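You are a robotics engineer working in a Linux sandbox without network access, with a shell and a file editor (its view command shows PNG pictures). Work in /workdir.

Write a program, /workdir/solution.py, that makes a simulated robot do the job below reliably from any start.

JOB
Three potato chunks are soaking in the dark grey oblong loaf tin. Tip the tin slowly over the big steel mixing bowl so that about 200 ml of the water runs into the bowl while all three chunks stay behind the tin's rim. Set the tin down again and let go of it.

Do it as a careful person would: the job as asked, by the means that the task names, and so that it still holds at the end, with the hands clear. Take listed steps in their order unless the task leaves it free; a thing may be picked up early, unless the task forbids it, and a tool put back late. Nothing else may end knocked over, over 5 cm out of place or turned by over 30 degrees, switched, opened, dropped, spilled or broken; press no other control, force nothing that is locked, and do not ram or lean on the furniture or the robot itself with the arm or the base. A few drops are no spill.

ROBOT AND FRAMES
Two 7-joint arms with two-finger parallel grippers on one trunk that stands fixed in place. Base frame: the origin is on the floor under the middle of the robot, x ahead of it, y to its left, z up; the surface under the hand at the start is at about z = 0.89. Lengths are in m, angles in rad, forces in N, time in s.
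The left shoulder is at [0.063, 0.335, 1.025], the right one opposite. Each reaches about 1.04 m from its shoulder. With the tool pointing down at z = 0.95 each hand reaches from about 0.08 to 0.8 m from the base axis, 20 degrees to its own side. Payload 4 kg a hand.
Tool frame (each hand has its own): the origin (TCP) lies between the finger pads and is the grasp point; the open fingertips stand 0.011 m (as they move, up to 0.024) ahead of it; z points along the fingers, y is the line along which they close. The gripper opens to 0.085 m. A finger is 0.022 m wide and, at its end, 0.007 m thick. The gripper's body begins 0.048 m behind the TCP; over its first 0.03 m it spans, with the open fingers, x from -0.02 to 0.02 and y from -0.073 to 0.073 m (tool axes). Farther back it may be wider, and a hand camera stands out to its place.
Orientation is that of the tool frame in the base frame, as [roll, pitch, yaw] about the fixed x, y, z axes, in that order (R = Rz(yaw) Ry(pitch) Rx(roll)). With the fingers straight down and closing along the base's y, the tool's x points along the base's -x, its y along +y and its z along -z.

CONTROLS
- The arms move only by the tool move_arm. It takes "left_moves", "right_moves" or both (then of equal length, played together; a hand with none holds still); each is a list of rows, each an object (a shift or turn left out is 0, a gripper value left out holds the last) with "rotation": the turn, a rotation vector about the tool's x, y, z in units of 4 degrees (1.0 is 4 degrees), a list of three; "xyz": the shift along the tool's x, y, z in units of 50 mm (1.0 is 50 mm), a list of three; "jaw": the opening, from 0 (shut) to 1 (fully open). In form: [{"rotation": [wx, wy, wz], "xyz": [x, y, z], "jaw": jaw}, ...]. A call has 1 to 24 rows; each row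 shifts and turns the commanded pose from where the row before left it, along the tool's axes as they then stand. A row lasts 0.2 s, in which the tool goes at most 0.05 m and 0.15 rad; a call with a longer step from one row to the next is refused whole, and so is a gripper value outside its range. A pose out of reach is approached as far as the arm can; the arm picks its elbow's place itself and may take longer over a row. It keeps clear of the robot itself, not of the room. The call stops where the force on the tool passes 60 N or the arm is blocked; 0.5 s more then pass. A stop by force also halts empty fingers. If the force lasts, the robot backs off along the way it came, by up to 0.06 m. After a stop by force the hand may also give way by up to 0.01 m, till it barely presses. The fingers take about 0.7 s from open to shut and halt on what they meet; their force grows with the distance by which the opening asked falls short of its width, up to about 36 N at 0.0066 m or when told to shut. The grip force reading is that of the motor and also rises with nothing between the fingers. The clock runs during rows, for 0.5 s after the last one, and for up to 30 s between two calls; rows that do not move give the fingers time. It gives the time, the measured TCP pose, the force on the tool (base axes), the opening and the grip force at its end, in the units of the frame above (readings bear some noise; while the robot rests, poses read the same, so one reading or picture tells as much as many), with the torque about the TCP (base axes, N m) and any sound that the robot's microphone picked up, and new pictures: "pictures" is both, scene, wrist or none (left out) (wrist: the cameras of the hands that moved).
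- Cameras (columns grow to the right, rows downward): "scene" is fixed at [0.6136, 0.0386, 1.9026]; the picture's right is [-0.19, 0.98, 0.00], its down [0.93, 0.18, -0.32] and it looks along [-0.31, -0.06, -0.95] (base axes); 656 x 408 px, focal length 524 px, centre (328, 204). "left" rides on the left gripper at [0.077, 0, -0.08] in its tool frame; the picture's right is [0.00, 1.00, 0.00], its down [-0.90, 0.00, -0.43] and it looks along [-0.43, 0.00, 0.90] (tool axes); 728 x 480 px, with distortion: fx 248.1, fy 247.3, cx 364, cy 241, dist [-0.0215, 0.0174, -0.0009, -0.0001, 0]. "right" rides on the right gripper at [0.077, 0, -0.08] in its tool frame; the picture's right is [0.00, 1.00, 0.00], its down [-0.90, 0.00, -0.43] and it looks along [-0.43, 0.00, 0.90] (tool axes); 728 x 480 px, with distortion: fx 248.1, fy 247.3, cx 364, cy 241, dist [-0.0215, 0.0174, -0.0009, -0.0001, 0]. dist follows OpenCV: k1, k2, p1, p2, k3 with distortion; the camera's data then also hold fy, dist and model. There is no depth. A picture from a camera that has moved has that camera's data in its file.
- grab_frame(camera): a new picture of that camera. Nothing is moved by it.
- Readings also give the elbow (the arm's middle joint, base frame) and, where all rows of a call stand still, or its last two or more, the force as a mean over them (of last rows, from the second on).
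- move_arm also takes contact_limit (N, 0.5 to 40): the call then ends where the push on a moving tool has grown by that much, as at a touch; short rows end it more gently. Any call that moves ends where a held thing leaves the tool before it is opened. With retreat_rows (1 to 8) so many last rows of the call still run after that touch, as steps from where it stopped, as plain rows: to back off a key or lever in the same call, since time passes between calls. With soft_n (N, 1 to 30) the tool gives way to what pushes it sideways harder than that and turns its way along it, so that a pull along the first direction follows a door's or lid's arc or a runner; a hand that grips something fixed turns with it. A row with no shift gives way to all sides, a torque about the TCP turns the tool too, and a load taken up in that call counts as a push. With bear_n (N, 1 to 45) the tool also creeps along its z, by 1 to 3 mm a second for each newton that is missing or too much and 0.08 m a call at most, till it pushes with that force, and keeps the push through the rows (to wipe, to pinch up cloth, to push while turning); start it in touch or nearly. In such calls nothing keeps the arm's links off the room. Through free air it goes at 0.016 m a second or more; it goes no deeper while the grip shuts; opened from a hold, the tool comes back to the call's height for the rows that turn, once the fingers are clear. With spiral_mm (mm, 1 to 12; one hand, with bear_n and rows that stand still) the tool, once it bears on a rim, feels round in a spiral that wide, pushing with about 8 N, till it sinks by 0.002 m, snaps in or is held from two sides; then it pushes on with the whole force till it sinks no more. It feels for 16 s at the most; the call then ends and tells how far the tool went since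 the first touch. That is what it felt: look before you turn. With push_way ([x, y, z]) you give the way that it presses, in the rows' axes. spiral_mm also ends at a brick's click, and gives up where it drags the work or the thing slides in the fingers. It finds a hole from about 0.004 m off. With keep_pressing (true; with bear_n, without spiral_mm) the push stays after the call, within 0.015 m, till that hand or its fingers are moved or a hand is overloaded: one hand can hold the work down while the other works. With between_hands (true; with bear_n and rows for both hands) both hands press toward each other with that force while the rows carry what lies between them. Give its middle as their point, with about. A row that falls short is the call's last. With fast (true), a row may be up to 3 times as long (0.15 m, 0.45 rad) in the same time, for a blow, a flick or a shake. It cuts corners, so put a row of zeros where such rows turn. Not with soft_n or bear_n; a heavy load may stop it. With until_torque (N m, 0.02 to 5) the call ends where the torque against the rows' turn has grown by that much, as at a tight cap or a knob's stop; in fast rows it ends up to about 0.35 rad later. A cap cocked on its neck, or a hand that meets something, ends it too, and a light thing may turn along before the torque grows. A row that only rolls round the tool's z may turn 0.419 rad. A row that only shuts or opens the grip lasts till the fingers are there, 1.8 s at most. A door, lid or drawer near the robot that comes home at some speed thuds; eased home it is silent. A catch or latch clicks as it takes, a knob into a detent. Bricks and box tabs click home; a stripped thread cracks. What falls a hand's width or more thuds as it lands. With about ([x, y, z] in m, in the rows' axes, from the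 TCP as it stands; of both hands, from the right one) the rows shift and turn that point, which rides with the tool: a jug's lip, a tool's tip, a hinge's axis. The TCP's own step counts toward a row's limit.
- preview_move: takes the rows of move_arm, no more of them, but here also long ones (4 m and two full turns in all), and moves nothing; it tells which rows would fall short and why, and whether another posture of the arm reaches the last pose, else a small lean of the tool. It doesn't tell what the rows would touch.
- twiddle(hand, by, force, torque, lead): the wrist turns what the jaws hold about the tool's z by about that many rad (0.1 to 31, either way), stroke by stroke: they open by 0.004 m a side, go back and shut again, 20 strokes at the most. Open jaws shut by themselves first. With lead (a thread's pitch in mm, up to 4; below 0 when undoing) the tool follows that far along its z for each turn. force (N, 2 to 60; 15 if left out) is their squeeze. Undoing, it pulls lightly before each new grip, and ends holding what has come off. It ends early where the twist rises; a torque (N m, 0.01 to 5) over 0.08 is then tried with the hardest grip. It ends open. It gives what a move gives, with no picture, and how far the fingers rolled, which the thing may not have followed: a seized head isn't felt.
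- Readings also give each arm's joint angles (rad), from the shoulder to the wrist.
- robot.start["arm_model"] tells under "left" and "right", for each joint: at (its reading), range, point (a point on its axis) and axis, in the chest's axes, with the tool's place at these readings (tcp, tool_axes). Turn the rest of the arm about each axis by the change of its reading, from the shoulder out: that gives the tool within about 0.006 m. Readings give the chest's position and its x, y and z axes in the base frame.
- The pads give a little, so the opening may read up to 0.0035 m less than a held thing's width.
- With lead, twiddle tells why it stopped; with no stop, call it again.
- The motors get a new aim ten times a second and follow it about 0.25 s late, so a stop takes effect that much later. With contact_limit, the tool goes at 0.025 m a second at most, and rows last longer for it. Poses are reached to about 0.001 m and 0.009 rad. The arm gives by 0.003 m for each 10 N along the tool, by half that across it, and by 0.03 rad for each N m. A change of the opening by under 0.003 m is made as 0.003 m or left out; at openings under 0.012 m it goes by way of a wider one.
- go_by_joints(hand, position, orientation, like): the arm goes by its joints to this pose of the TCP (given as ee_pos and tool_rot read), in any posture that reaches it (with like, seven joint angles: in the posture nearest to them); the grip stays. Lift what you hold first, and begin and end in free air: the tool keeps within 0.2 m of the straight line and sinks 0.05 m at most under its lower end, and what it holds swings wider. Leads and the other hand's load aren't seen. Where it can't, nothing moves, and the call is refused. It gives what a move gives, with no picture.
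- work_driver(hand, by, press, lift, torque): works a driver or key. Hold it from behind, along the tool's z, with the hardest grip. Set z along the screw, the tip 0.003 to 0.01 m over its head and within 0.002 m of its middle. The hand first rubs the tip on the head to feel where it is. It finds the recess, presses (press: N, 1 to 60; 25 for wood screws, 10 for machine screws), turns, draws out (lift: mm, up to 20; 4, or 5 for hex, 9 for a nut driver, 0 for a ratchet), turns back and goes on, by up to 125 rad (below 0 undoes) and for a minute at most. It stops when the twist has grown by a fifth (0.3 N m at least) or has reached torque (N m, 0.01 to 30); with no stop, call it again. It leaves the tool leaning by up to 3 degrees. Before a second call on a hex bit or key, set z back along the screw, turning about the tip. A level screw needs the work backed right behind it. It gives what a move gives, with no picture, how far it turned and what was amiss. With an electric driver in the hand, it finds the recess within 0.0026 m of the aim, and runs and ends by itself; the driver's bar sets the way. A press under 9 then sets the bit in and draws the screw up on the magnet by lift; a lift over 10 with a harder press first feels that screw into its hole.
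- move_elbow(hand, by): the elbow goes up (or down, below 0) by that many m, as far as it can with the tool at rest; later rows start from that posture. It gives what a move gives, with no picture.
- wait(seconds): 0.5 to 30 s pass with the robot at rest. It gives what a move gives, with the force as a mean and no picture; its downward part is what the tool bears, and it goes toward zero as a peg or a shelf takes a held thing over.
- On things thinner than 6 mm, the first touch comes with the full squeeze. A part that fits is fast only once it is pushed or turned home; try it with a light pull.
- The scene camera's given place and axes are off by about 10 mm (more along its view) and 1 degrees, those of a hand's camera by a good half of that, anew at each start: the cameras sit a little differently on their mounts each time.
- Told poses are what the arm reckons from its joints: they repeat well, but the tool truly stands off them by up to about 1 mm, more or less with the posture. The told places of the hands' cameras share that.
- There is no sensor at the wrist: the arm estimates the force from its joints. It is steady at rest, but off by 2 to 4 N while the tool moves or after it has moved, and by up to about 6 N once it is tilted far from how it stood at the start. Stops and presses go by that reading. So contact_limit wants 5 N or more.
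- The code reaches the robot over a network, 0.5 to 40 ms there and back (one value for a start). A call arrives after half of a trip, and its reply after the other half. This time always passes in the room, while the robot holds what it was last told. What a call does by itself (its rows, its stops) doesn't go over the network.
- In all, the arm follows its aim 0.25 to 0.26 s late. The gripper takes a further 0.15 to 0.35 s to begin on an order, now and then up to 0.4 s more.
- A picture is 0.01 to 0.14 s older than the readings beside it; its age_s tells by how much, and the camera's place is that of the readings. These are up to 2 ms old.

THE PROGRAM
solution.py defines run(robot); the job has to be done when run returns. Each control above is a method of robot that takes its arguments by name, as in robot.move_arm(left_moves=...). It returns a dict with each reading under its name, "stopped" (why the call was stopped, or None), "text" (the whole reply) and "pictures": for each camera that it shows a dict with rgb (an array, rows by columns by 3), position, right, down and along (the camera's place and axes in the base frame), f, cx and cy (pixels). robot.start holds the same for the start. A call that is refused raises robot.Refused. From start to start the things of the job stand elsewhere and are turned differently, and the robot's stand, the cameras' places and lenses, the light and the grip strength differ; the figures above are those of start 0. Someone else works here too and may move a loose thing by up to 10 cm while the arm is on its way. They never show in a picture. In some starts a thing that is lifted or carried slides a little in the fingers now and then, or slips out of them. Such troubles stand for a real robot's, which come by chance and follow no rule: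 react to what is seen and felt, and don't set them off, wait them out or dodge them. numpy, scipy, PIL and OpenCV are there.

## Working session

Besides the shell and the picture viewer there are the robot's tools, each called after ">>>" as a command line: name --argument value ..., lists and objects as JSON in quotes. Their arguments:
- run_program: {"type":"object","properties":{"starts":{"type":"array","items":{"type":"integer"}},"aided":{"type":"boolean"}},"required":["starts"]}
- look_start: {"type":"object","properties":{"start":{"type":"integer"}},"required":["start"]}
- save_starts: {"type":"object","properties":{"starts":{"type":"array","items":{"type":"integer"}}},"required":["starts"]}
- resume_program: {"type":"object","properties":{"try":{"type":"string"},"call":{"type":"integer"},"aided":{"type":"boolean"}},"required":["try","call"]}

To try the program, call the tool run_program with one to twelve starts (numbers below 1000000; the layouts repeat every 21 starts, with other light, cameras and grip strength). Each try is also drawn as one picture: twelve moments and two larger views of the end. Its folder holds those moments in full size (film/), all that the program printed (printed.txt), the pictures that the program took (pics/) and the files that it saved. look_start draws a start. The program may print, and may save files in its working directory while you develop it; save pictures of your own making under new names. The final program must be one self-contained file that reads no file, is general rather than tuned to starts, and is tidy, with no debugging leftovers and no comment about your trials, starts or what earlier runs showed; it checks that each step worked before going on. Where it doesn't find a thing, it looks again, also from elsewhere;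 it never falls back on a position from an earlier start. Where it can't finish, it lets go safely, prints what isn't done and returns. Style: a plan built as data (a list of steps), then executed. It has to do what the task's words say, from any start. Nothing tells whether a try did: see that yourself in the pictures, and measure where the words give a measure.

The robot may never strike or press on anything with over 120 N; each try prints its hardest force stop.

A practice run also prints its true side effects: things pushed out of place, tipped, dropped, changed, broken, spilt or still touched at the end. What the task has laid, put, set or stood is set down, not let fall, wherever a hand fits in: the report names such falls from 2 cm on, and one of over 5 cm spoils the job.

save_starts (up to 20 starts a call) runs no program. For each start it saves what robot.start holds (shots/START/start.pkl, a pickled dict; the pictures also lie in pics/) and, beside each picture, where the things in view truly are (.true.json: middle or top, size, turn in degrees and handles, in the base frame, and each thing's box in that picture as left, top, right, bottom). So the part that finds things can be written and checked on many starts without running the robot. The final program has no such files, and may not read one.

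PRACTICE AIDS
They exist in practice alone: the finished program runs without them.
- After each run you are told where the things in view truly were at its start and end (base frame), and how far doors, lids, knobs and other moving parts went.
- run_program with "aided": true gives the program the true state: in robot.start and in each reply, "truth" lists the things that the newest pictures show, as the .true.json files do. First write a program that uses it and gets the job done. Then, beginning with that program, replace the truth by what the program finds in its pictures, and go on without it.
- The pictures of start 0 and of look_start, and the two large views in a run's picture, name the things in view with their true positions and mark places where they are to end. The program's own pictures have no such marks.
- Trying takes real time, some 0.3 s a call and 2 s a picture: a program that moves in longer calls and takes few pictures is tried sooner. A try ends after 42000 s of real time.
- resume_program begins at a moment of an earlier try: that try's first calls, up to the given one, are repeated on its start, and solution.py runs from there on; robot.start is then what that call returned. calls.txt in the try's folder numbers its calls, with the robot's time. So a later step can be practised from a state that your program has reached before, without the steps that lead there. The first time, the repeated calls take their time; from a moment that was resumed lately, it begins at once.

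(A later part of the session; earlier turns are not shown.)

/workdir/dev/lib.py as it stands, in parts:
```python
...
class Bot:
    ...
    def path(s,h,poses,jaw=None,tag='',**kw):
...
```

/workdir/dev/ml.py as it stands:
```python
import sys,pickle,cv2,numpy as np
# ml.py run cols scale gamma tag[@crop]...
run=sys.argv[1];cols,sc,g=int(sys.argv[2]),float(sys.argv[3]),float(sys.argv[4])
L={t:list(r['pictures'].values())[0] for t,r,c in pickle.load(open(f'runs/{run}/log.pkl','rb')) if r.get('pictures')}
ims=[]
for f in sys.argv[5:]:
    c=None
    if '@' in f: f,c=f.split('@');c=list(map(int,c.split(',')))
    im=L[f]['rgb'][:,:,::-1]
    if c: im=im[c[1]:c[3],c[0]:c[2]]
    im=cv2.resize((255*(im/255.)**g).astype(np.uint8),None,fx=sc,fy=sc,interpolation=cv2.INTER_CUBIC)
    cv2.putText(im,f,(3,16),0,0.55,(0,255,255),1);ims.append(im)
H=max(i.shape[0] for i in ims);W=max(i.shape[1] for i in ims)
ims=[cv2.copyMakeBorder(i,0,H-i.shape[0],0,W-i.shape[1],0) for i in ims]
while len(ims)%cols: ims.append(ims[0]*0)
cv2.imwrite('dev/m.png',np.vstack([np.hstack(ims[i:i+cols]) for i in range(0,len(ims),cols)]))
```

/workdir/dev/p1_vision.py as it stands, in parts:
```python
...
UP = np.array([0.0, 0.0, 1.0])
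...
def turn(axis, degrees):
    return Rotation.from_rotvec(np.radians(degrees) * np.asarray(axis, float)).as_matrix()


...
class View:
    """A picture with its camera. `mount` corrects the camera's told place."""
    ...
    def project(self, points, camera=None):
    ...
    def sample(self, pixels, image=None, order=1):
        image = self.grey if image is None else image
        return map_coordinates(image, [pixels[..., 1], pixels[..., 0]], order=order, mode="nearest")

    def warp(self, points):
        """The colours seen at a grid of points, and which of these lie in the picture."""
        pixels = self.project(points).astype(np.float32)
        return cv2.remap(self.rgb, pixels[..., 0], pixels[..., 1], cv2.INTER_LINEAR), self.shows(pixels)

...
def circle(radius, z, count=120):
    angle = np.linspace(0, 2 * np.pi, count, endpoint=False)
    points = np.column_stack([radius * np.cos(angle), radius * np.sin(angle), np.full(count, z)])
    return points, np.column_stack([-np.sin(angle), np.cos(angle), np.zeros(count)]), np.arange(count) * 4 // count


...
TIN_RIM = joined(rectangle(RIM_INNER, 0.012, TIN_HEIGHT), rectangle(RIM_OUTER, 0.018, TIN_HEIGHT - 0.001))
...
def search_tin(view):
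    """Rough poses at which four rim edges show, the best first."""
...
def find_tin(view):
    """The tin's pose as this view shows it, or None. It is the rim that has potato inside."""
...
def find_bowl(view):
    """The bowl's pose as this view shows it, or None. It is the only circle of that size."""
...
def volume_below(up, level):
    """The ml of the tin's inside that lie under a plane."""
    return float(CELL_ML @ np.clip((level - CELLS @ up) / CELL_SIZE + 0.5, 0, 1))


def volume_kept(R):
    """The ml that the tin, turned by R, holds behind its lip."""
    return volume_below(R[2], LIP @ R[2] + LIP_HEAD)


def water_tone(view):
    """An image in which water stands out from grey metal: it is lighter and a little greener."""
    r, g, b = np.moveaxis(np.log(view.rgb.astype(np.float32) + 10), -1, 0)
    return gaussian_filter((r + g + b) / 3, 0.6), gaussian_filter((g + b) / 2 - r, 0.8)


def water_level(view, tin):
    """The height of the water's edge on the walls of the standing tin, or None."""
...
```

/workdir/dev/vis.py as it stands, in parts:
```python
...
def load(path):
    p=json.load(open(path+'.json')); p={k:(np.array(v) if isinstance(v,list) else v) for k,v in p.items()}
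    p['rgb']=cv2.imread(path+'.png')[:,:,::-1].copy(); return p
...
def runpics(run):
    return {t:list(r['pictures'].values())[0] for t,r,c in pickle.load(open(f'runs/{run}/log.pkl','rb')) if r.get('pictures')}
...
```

View /workdir/dev/m.png

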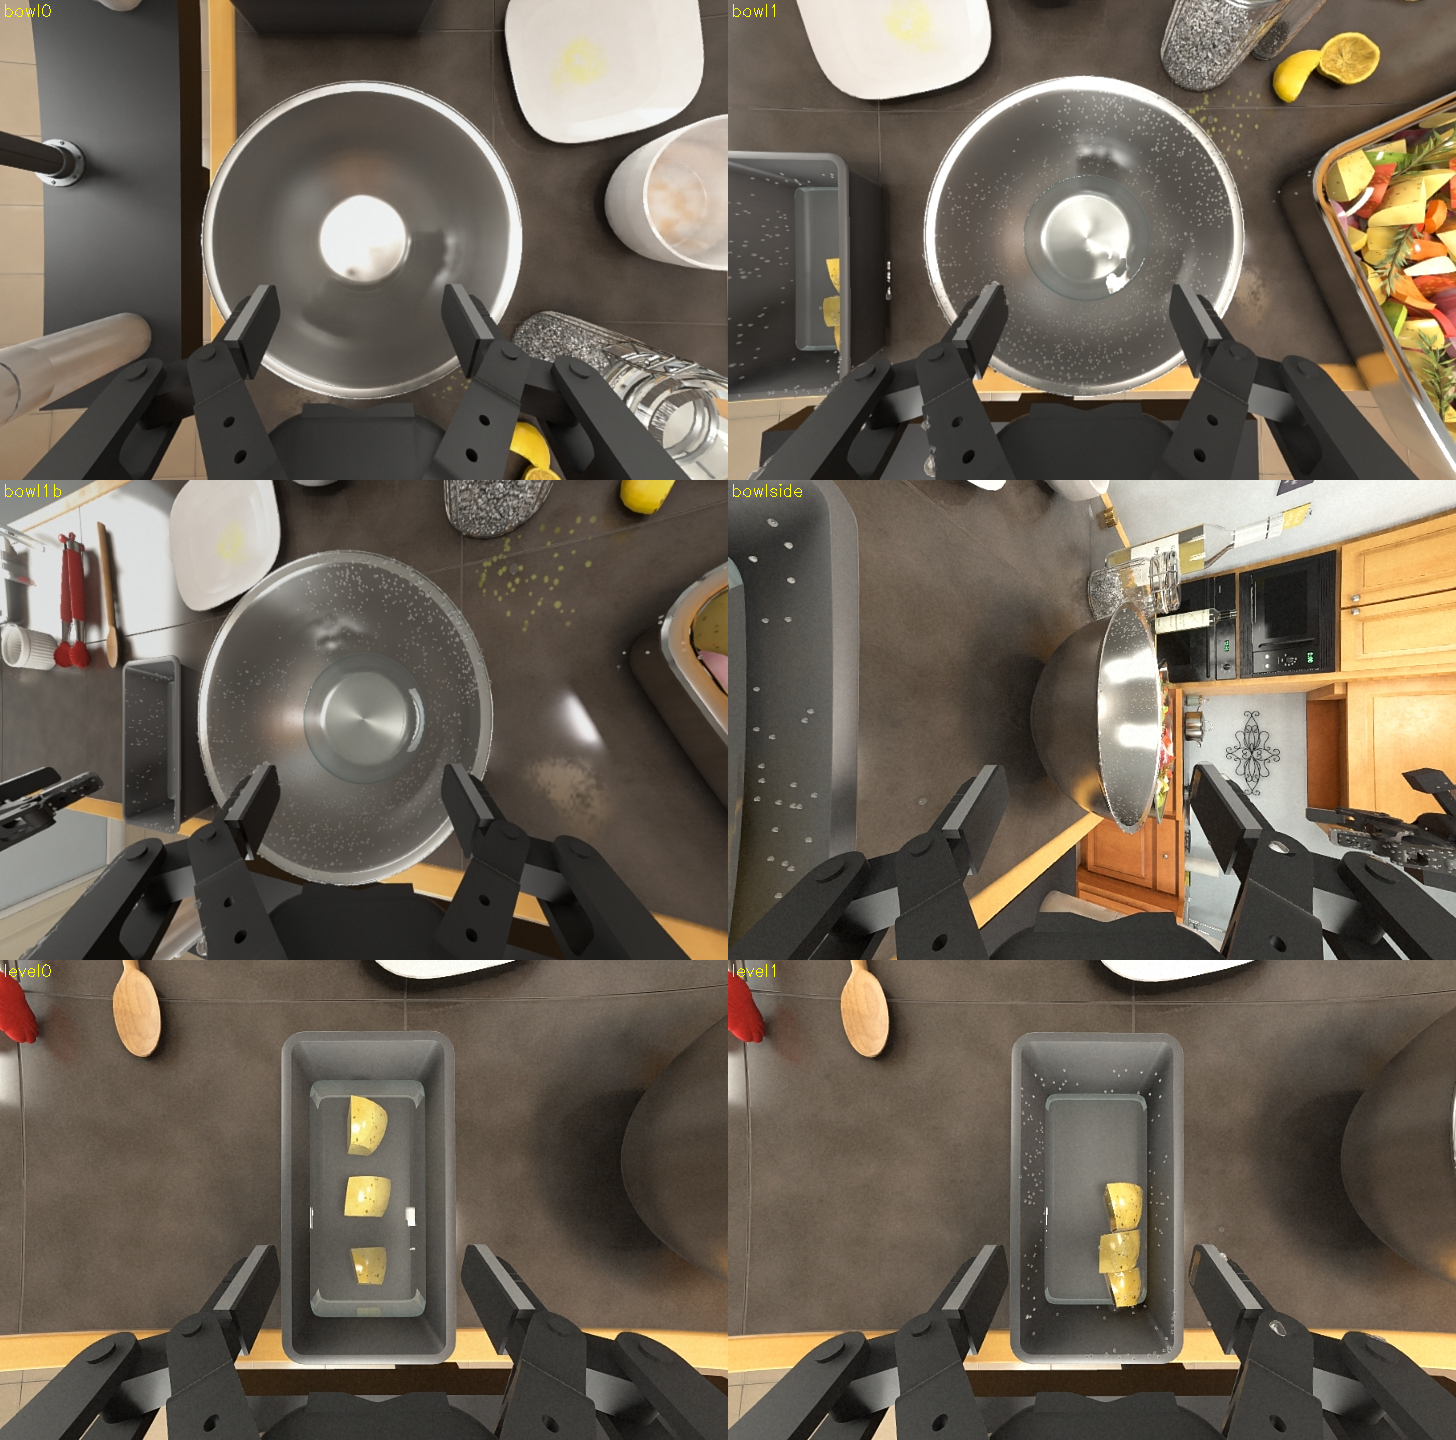

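```bash
cd /workdir; cat > dev/t3.py <<'E'
import sys,pickle,json,time; sys.path.insert(0,'dev')
from p1_vision import *
np.set_printoptions(precision=3,suppress=True,linewidth=200)
for i in range(14):
    s=pickle.load(open(f'shots/{i}/start.pkl','rb'));out=f'{i:2d}'
    T={t['name']:t for c in ['left','right','scene'] for t in json.load(open(f'shots/{i}/pics/000_{c}.true.json'))['things']}
    ch=[t for t in json.load(open(f'shots/{i}/pics/000_left.true.json'))['things'] if t['name']=='potato chunk' and t['centre'][1]>0]
    v=View(s['pictures']['left']);t=find_tin(v);z=water_level(v,t);b=find_bowl(View(s['pictures']['right']))
    print(i,T['loaf tin']['centre'],T['loaf tin']['yaw'],T['steel mixing bowl']['centre'],t.p,z and round(z*1000,1),z and round(volume_below(UP,z)),b and b.p,[c['size'] for c in ch])
def tl(d,az): return turn([np.sin(np.radians(az)),-np.cos(np.radians(az)),0],d)
for az in(12,25,35,45,60):
  for K in(550,400,250):
    d=brentq(lambda d:volume_kept(tl(d,az))-K,5,70);R=tl(d,az)
    print(az,K,round(d,1),[round(volume_kept(turn(a,-.5)@R)-volume_kept(turn(a,.5)@R),1) for a in np.eye(3)[:2]])
E
python dev/t3.py
```

```text
0 [0.43, 0.17, 0.925] 180.0 [0.464, -0.139, 0.952] [0.436 0.17  0.896] 33.8 638 [ 0.46  -0.135  0.886] [[0.036, 0.045, 0.038], [0.041, 0.038, 0.043]]
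1 [0.48, 0.17, 0.925] 180.0 [0.482, -0.125, 0.952] [0.476 0.166 0.891] 30.8 573 [ 0.477 -0.13   0.888] [[0.036, 0.038, 0.036], [0.036, 0.045, 0.038], [0.041, 0.038, 0.043]]
2 [0.48, 0.17, 0.925] 180.0 [0.513, -0.146, 0.952] [0.479 0.175 0.891] 31.9 597 [ 0.515 -0.149  0.881] [[0.036, 0.038, 0.036], [0.036, 0.045, 0.038], [0.041, 0.038, 0.043]]
3 [0.43, 0.22, 0.925] 180.0 [0.435, -0.11, 0.952] [0.434 0.224 0.899] 29.5 545 [ 0.439 -0.108  0.878] [[0.036, 0.038, 0.036], [0.036, 0.045, 0.038], [0.041, 0.038, 0.043]]
4 [0.43, 0.12, 0.925] 180.0 [0.449, -0.213, 0.952] [0.444 0.121 0.884] None None [ 0.446 -0.211  0.887] [[0.036, 0.045, 0.038], [0.041, 0.038, 0.043]]
5 [0.48, 0.17, 0.925] 180.0 [0.492, -0.144, 0.952] [0.479 0.167 0.891] None None [ 0.491 -0.142  0.9  ] [[0.036, 0.045, 0.038], [0.041, 0.038, 0.043]]
6 [0.48, 0.17, 0.925] 180.0 [0.498, -0.172, 0.952] [0.443 0.168 0.885] 55.2 1138 [ 0.495 -0.169  0.902] [[0.036, 0.038, 0.036], [0.036, 0.045, 0.038], [0.041, 0.038, 0.043]]
7 [0.48, 0.12, 0.925] 180.0 [0.482, -0.219, 0.952] [0.44  0.124 0.902] 32.1 601 [ 0.477 -0.223  0.902] [[0.036, 0.038, 0.036], [0.036, 0.045, 0.038], [0.041, 0.038, 0.043]]
8 [0.43, 0.22, 0.925] 180.0 [0.467, -0.089, 0.952] [0.424 0.217 0.889] 31.6 590 [ 0.463 -0.091  0.891] [[0.036, 0.038, 0.036], [0.036, 0.045, 0.038], [0.041, 0.038, 0.043]]
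9 [0.48, 0.17, 0.925] 180.0 [0.484, -0.172, 0.952] [0.476 0.168 0.887] 30.0 556 [ 0.49  -0.176  0.888] [[0.036, 0.038, 0.036], [0.036, 0.045, 0.038], [0.041, 0.038, 0.043]]
10 [0.48, 0.17, 0.925] 180.0 [0.484, -0.117, 0.952] [0.477 0.176 0.893] 35.7 680 [ 0.479 -0.117  0.905] [[0.036, 0.045, 0.038], [0.041, 0.038, 0.043]]
11 [0.53, 0.22, 0.925] 180.0 [0.546, -0.071, 0.952] [0.53 0.22 0.9 ] 28.7 528 [ 0.547 -0.071  0.9  ] [[0.036, 0.038, 0.036], [0.036, 0.045, 0.038], [0.041, 0.038, 0.043]]
12 [0.43, 0.17, 0.925] 180.0 [0.452, -0.172, 0.952] [0.433 0.17  0.9  ] 35.8 681 [ 0.447 -0.176  0.901] [[0.036, 0.045, 0.038], [0.041, 0.038, 0.043]]
13 [0.53, 0.12, 0.925] 180.0 [0.538, -0.186, 0.952] [0.526 0.117 0.893] 28.9 531 [ 0.538 -0.189  0.899] [[0.036, 0.045, 0.038], [0.041, 0.038, 0.043]]
12 550 19.8 [18.9, -33.9]
12 400 24.8 [14.9, -21.4]
12 250 33.0 [11.0, -12.1]
25 550 19.0 [19.6, -37.5]
25 400 23.4 [15.4, -24.0]
25 250 30.2 [11.2, -13.6]
35 550 19.2 [20.1, -39.2]
35 400 23.2 [16.0, -26.4]
35 250 29.5 [11.5, -14.9]
45 550 20.0 [20.6, -40.4]
45 400 23.9 [16.7, -29.4]
45 250 29.8 [11.8, -16.6]
60 550 22.6 [21.4, -42.1]
60 400 26.8 [17.7, -33.2]
60 250 32.5 [12.3, -20.6]
```

```bash
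cd /workdir; python dev/ml.py 005_start2 2 1.0 0.8 held0 held1 tilt18 tilt24 tilt30 held2
```

```text
(no output)
```

View /workdir/dev/m.png

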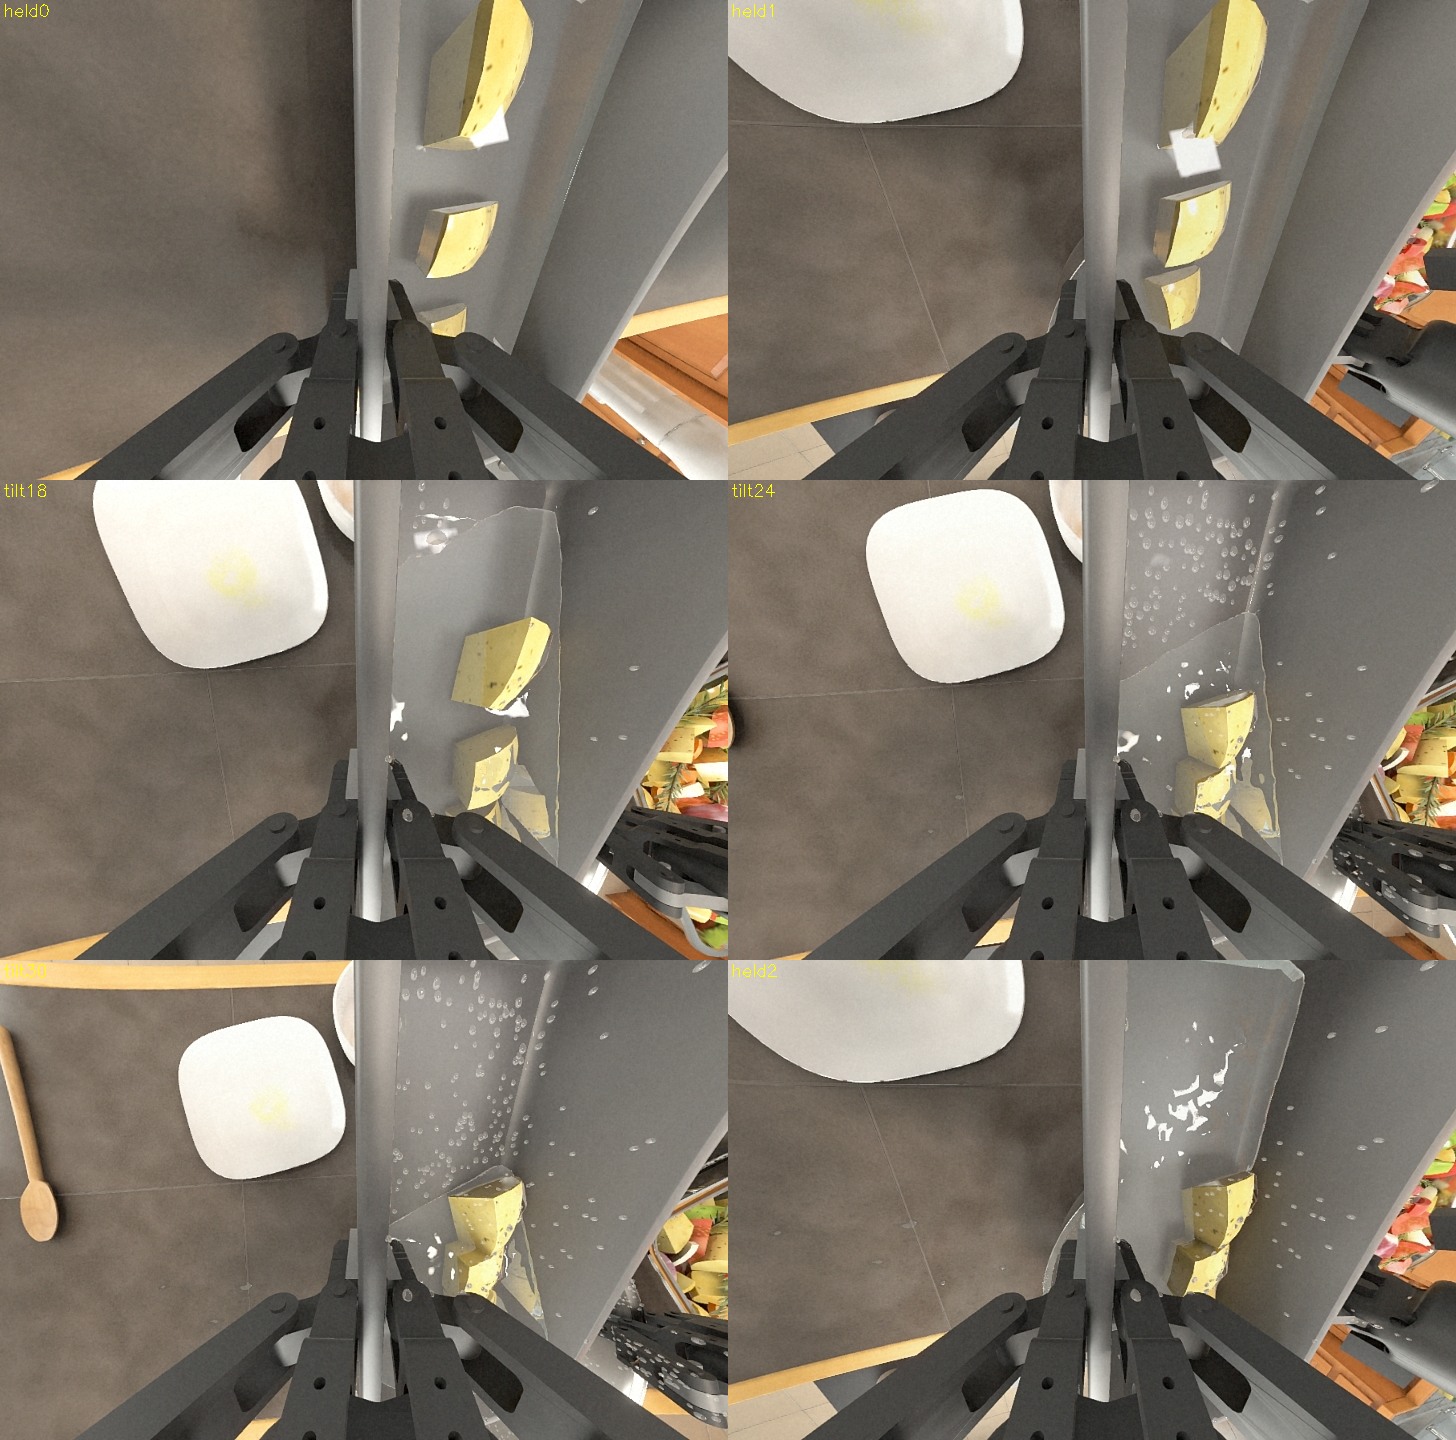

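```bash
cd /workdir; cat > dev/t4.py <<'E'
import sys,pickle,json,time; sys.path.insert(0,'dev')
from p1_vision import *
ims=[]
for i in (4,5,6,7):
    s=pickle.load(open(f'shots/{i}/start.pkl','rb'))
    v=View(s['pictures']['left']);t=find_tin(v);g=search_tin(v)[:3];print([(x.p.round(3),round(x.yaw)) for x in g])
    im=cv2.resize(v.rgb[:,:,::-1],None,fx=2,fy=2,interpolation=cv2.INTER_CUBIC)
    for u in v.project(t(TIN_RIM[0])): cv2.circle(im,tuple(int(a) for a in (u*2+.5)),1,(0,0,255),-1)
    c=v.project(t([0,0,.07]))*2;x0=int(max(0,c[0]-300));y0=int(max(0,c[1]-280))
    ims.append(im[y0:y0+560,x0:x0+600])
cv2.imwrite('dev/m.png',np.vstack([np.hstack(ims[:2]),np.hstack(ims[2:])]))
E
python dev/t4.py
```

```text
[(array([0.439, 0.116, 0.89 ]), 0), (array([0.441, 0.119, 0.89 ]), -3), (array([0.441, 0.12 , 0.89 ]), 3)]
[(array([0.479, 0.168, 0.89 ]), 0), (array([0.479, 0.157, 0.89 ]), -3), (array([0.478, 0.162, 0.89 ]), 3)]
[(array([0.445, 0.164, 0.89 ]), 0), (array([0.444, 0.17 , 0.89 ]), 3), (array([0.444, 0.17 , 0.89 ]), -3)]
[(array([0.451, 0.124, 0.89 ]), 0), (array([0.45 , 0.124, 0.89 ]), 3), (array([0.451, 0.116, 0.89 ]), -3)]
```

View /workdir/dev/m.png

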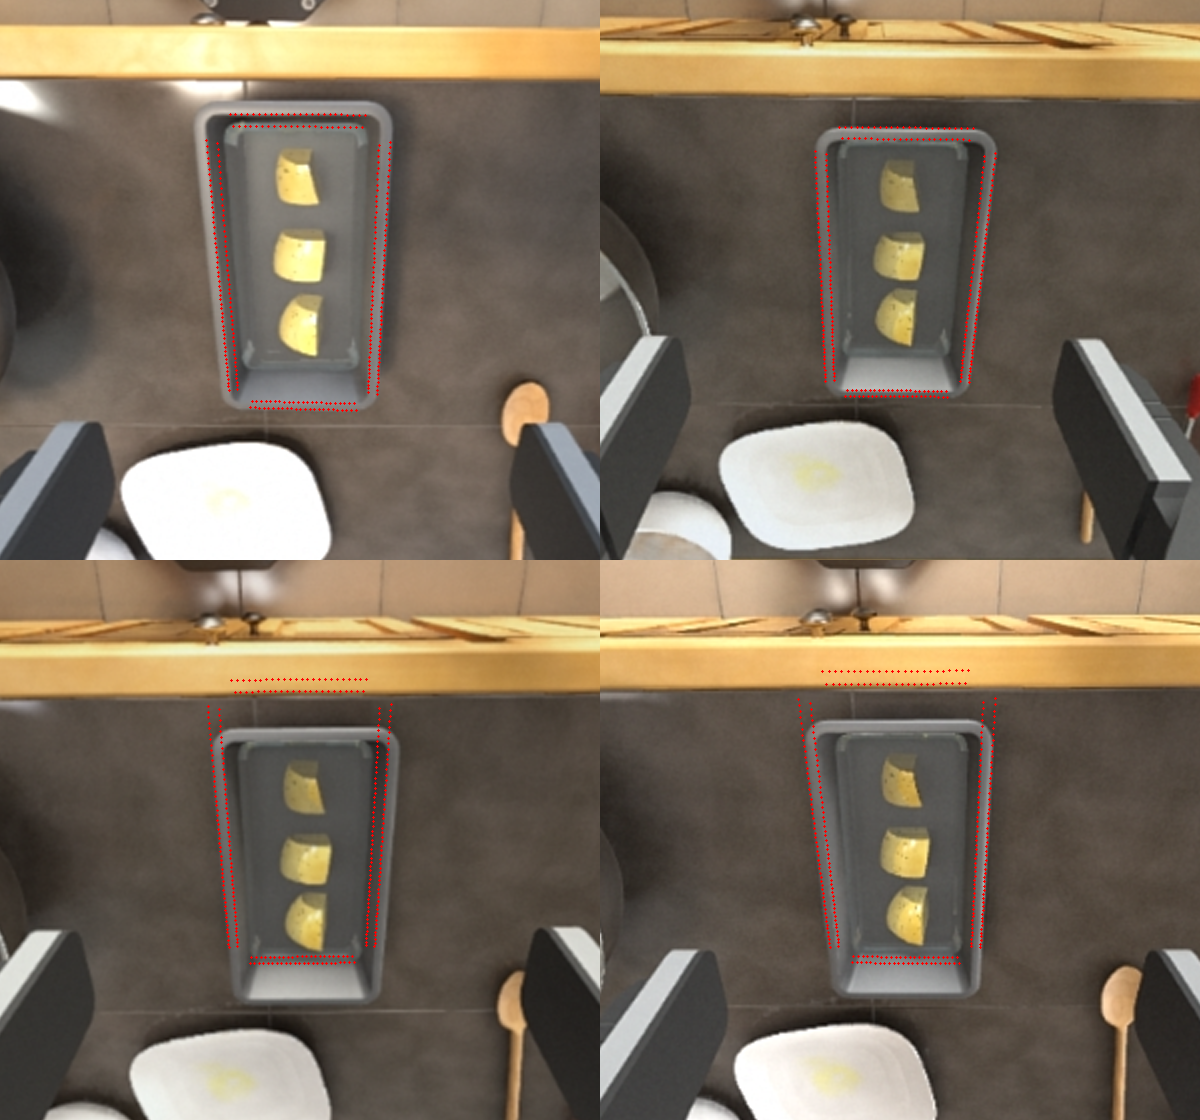

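```bash
cd /workdir; cat > dev/t5.py <<'E'
import sys,pickle,json,time; sys.path.insert(0,'dev')
from p1_vision import *
from vis import runpics
A=runpics('005_start2');D=runpics('004_start2');print(D.keys())
ims=[]
for p in (A['bowl0'],A['bowl1'],A['bowl1b'],D['bowl']):
    v=View(p);b=find_bowl(v);print(b.p)
    r=np.arange(0.04,0.1,0.00025);z=0.002+0.55*np.maximum(r-.048,0)+10.5*np.maximum(r-.048,0)**2
    a=np.linspace(0,2*np.pi,600)
    P=np.stack(np.broadcast_arrays(r[:,None]*np.cos(a),r[:,None]*np.sin(a),z[:,None]),-1)
    c,_=v.warp(b(P));l,g=water_tone(v);px=v.project(b(P));G=v.sample(px,g)
    G=np.clip(128+(G-np.median(G))*900,0,255).astype(np.uint8)
    ims.append(np.hstack([(255*(c[:,:,::-1]/255)**0.7).astype(np.uint8),cv2.cvtColor(G,cv2.COLOR_GRAY2BGR)]))
cv2.imwrite('dev/m.png',np.vstack(ims))
E
python dev/t5.py
```

```text
dict_keys(['level0', '', 'grab', 'tilt15', 'tilt22', 'tilt26a', 'tilt26', 'tilt30a', 'tilt30', 'tilt34a', 'tilt34', 'tilt38a', 'tilt38', 'tilt42a', 'tilt42', 'tilt46a', 'tilt46', 'tilt50a', 'tilt50', 'level1', 'bowl'])
[ 0.5103 -0.15    0.8822]
[ 0.5135 -0.139   0.8845]
[ 0.5169 -0.1364  0.8819]
[ 0.513  -0.1474  0.8797]
```

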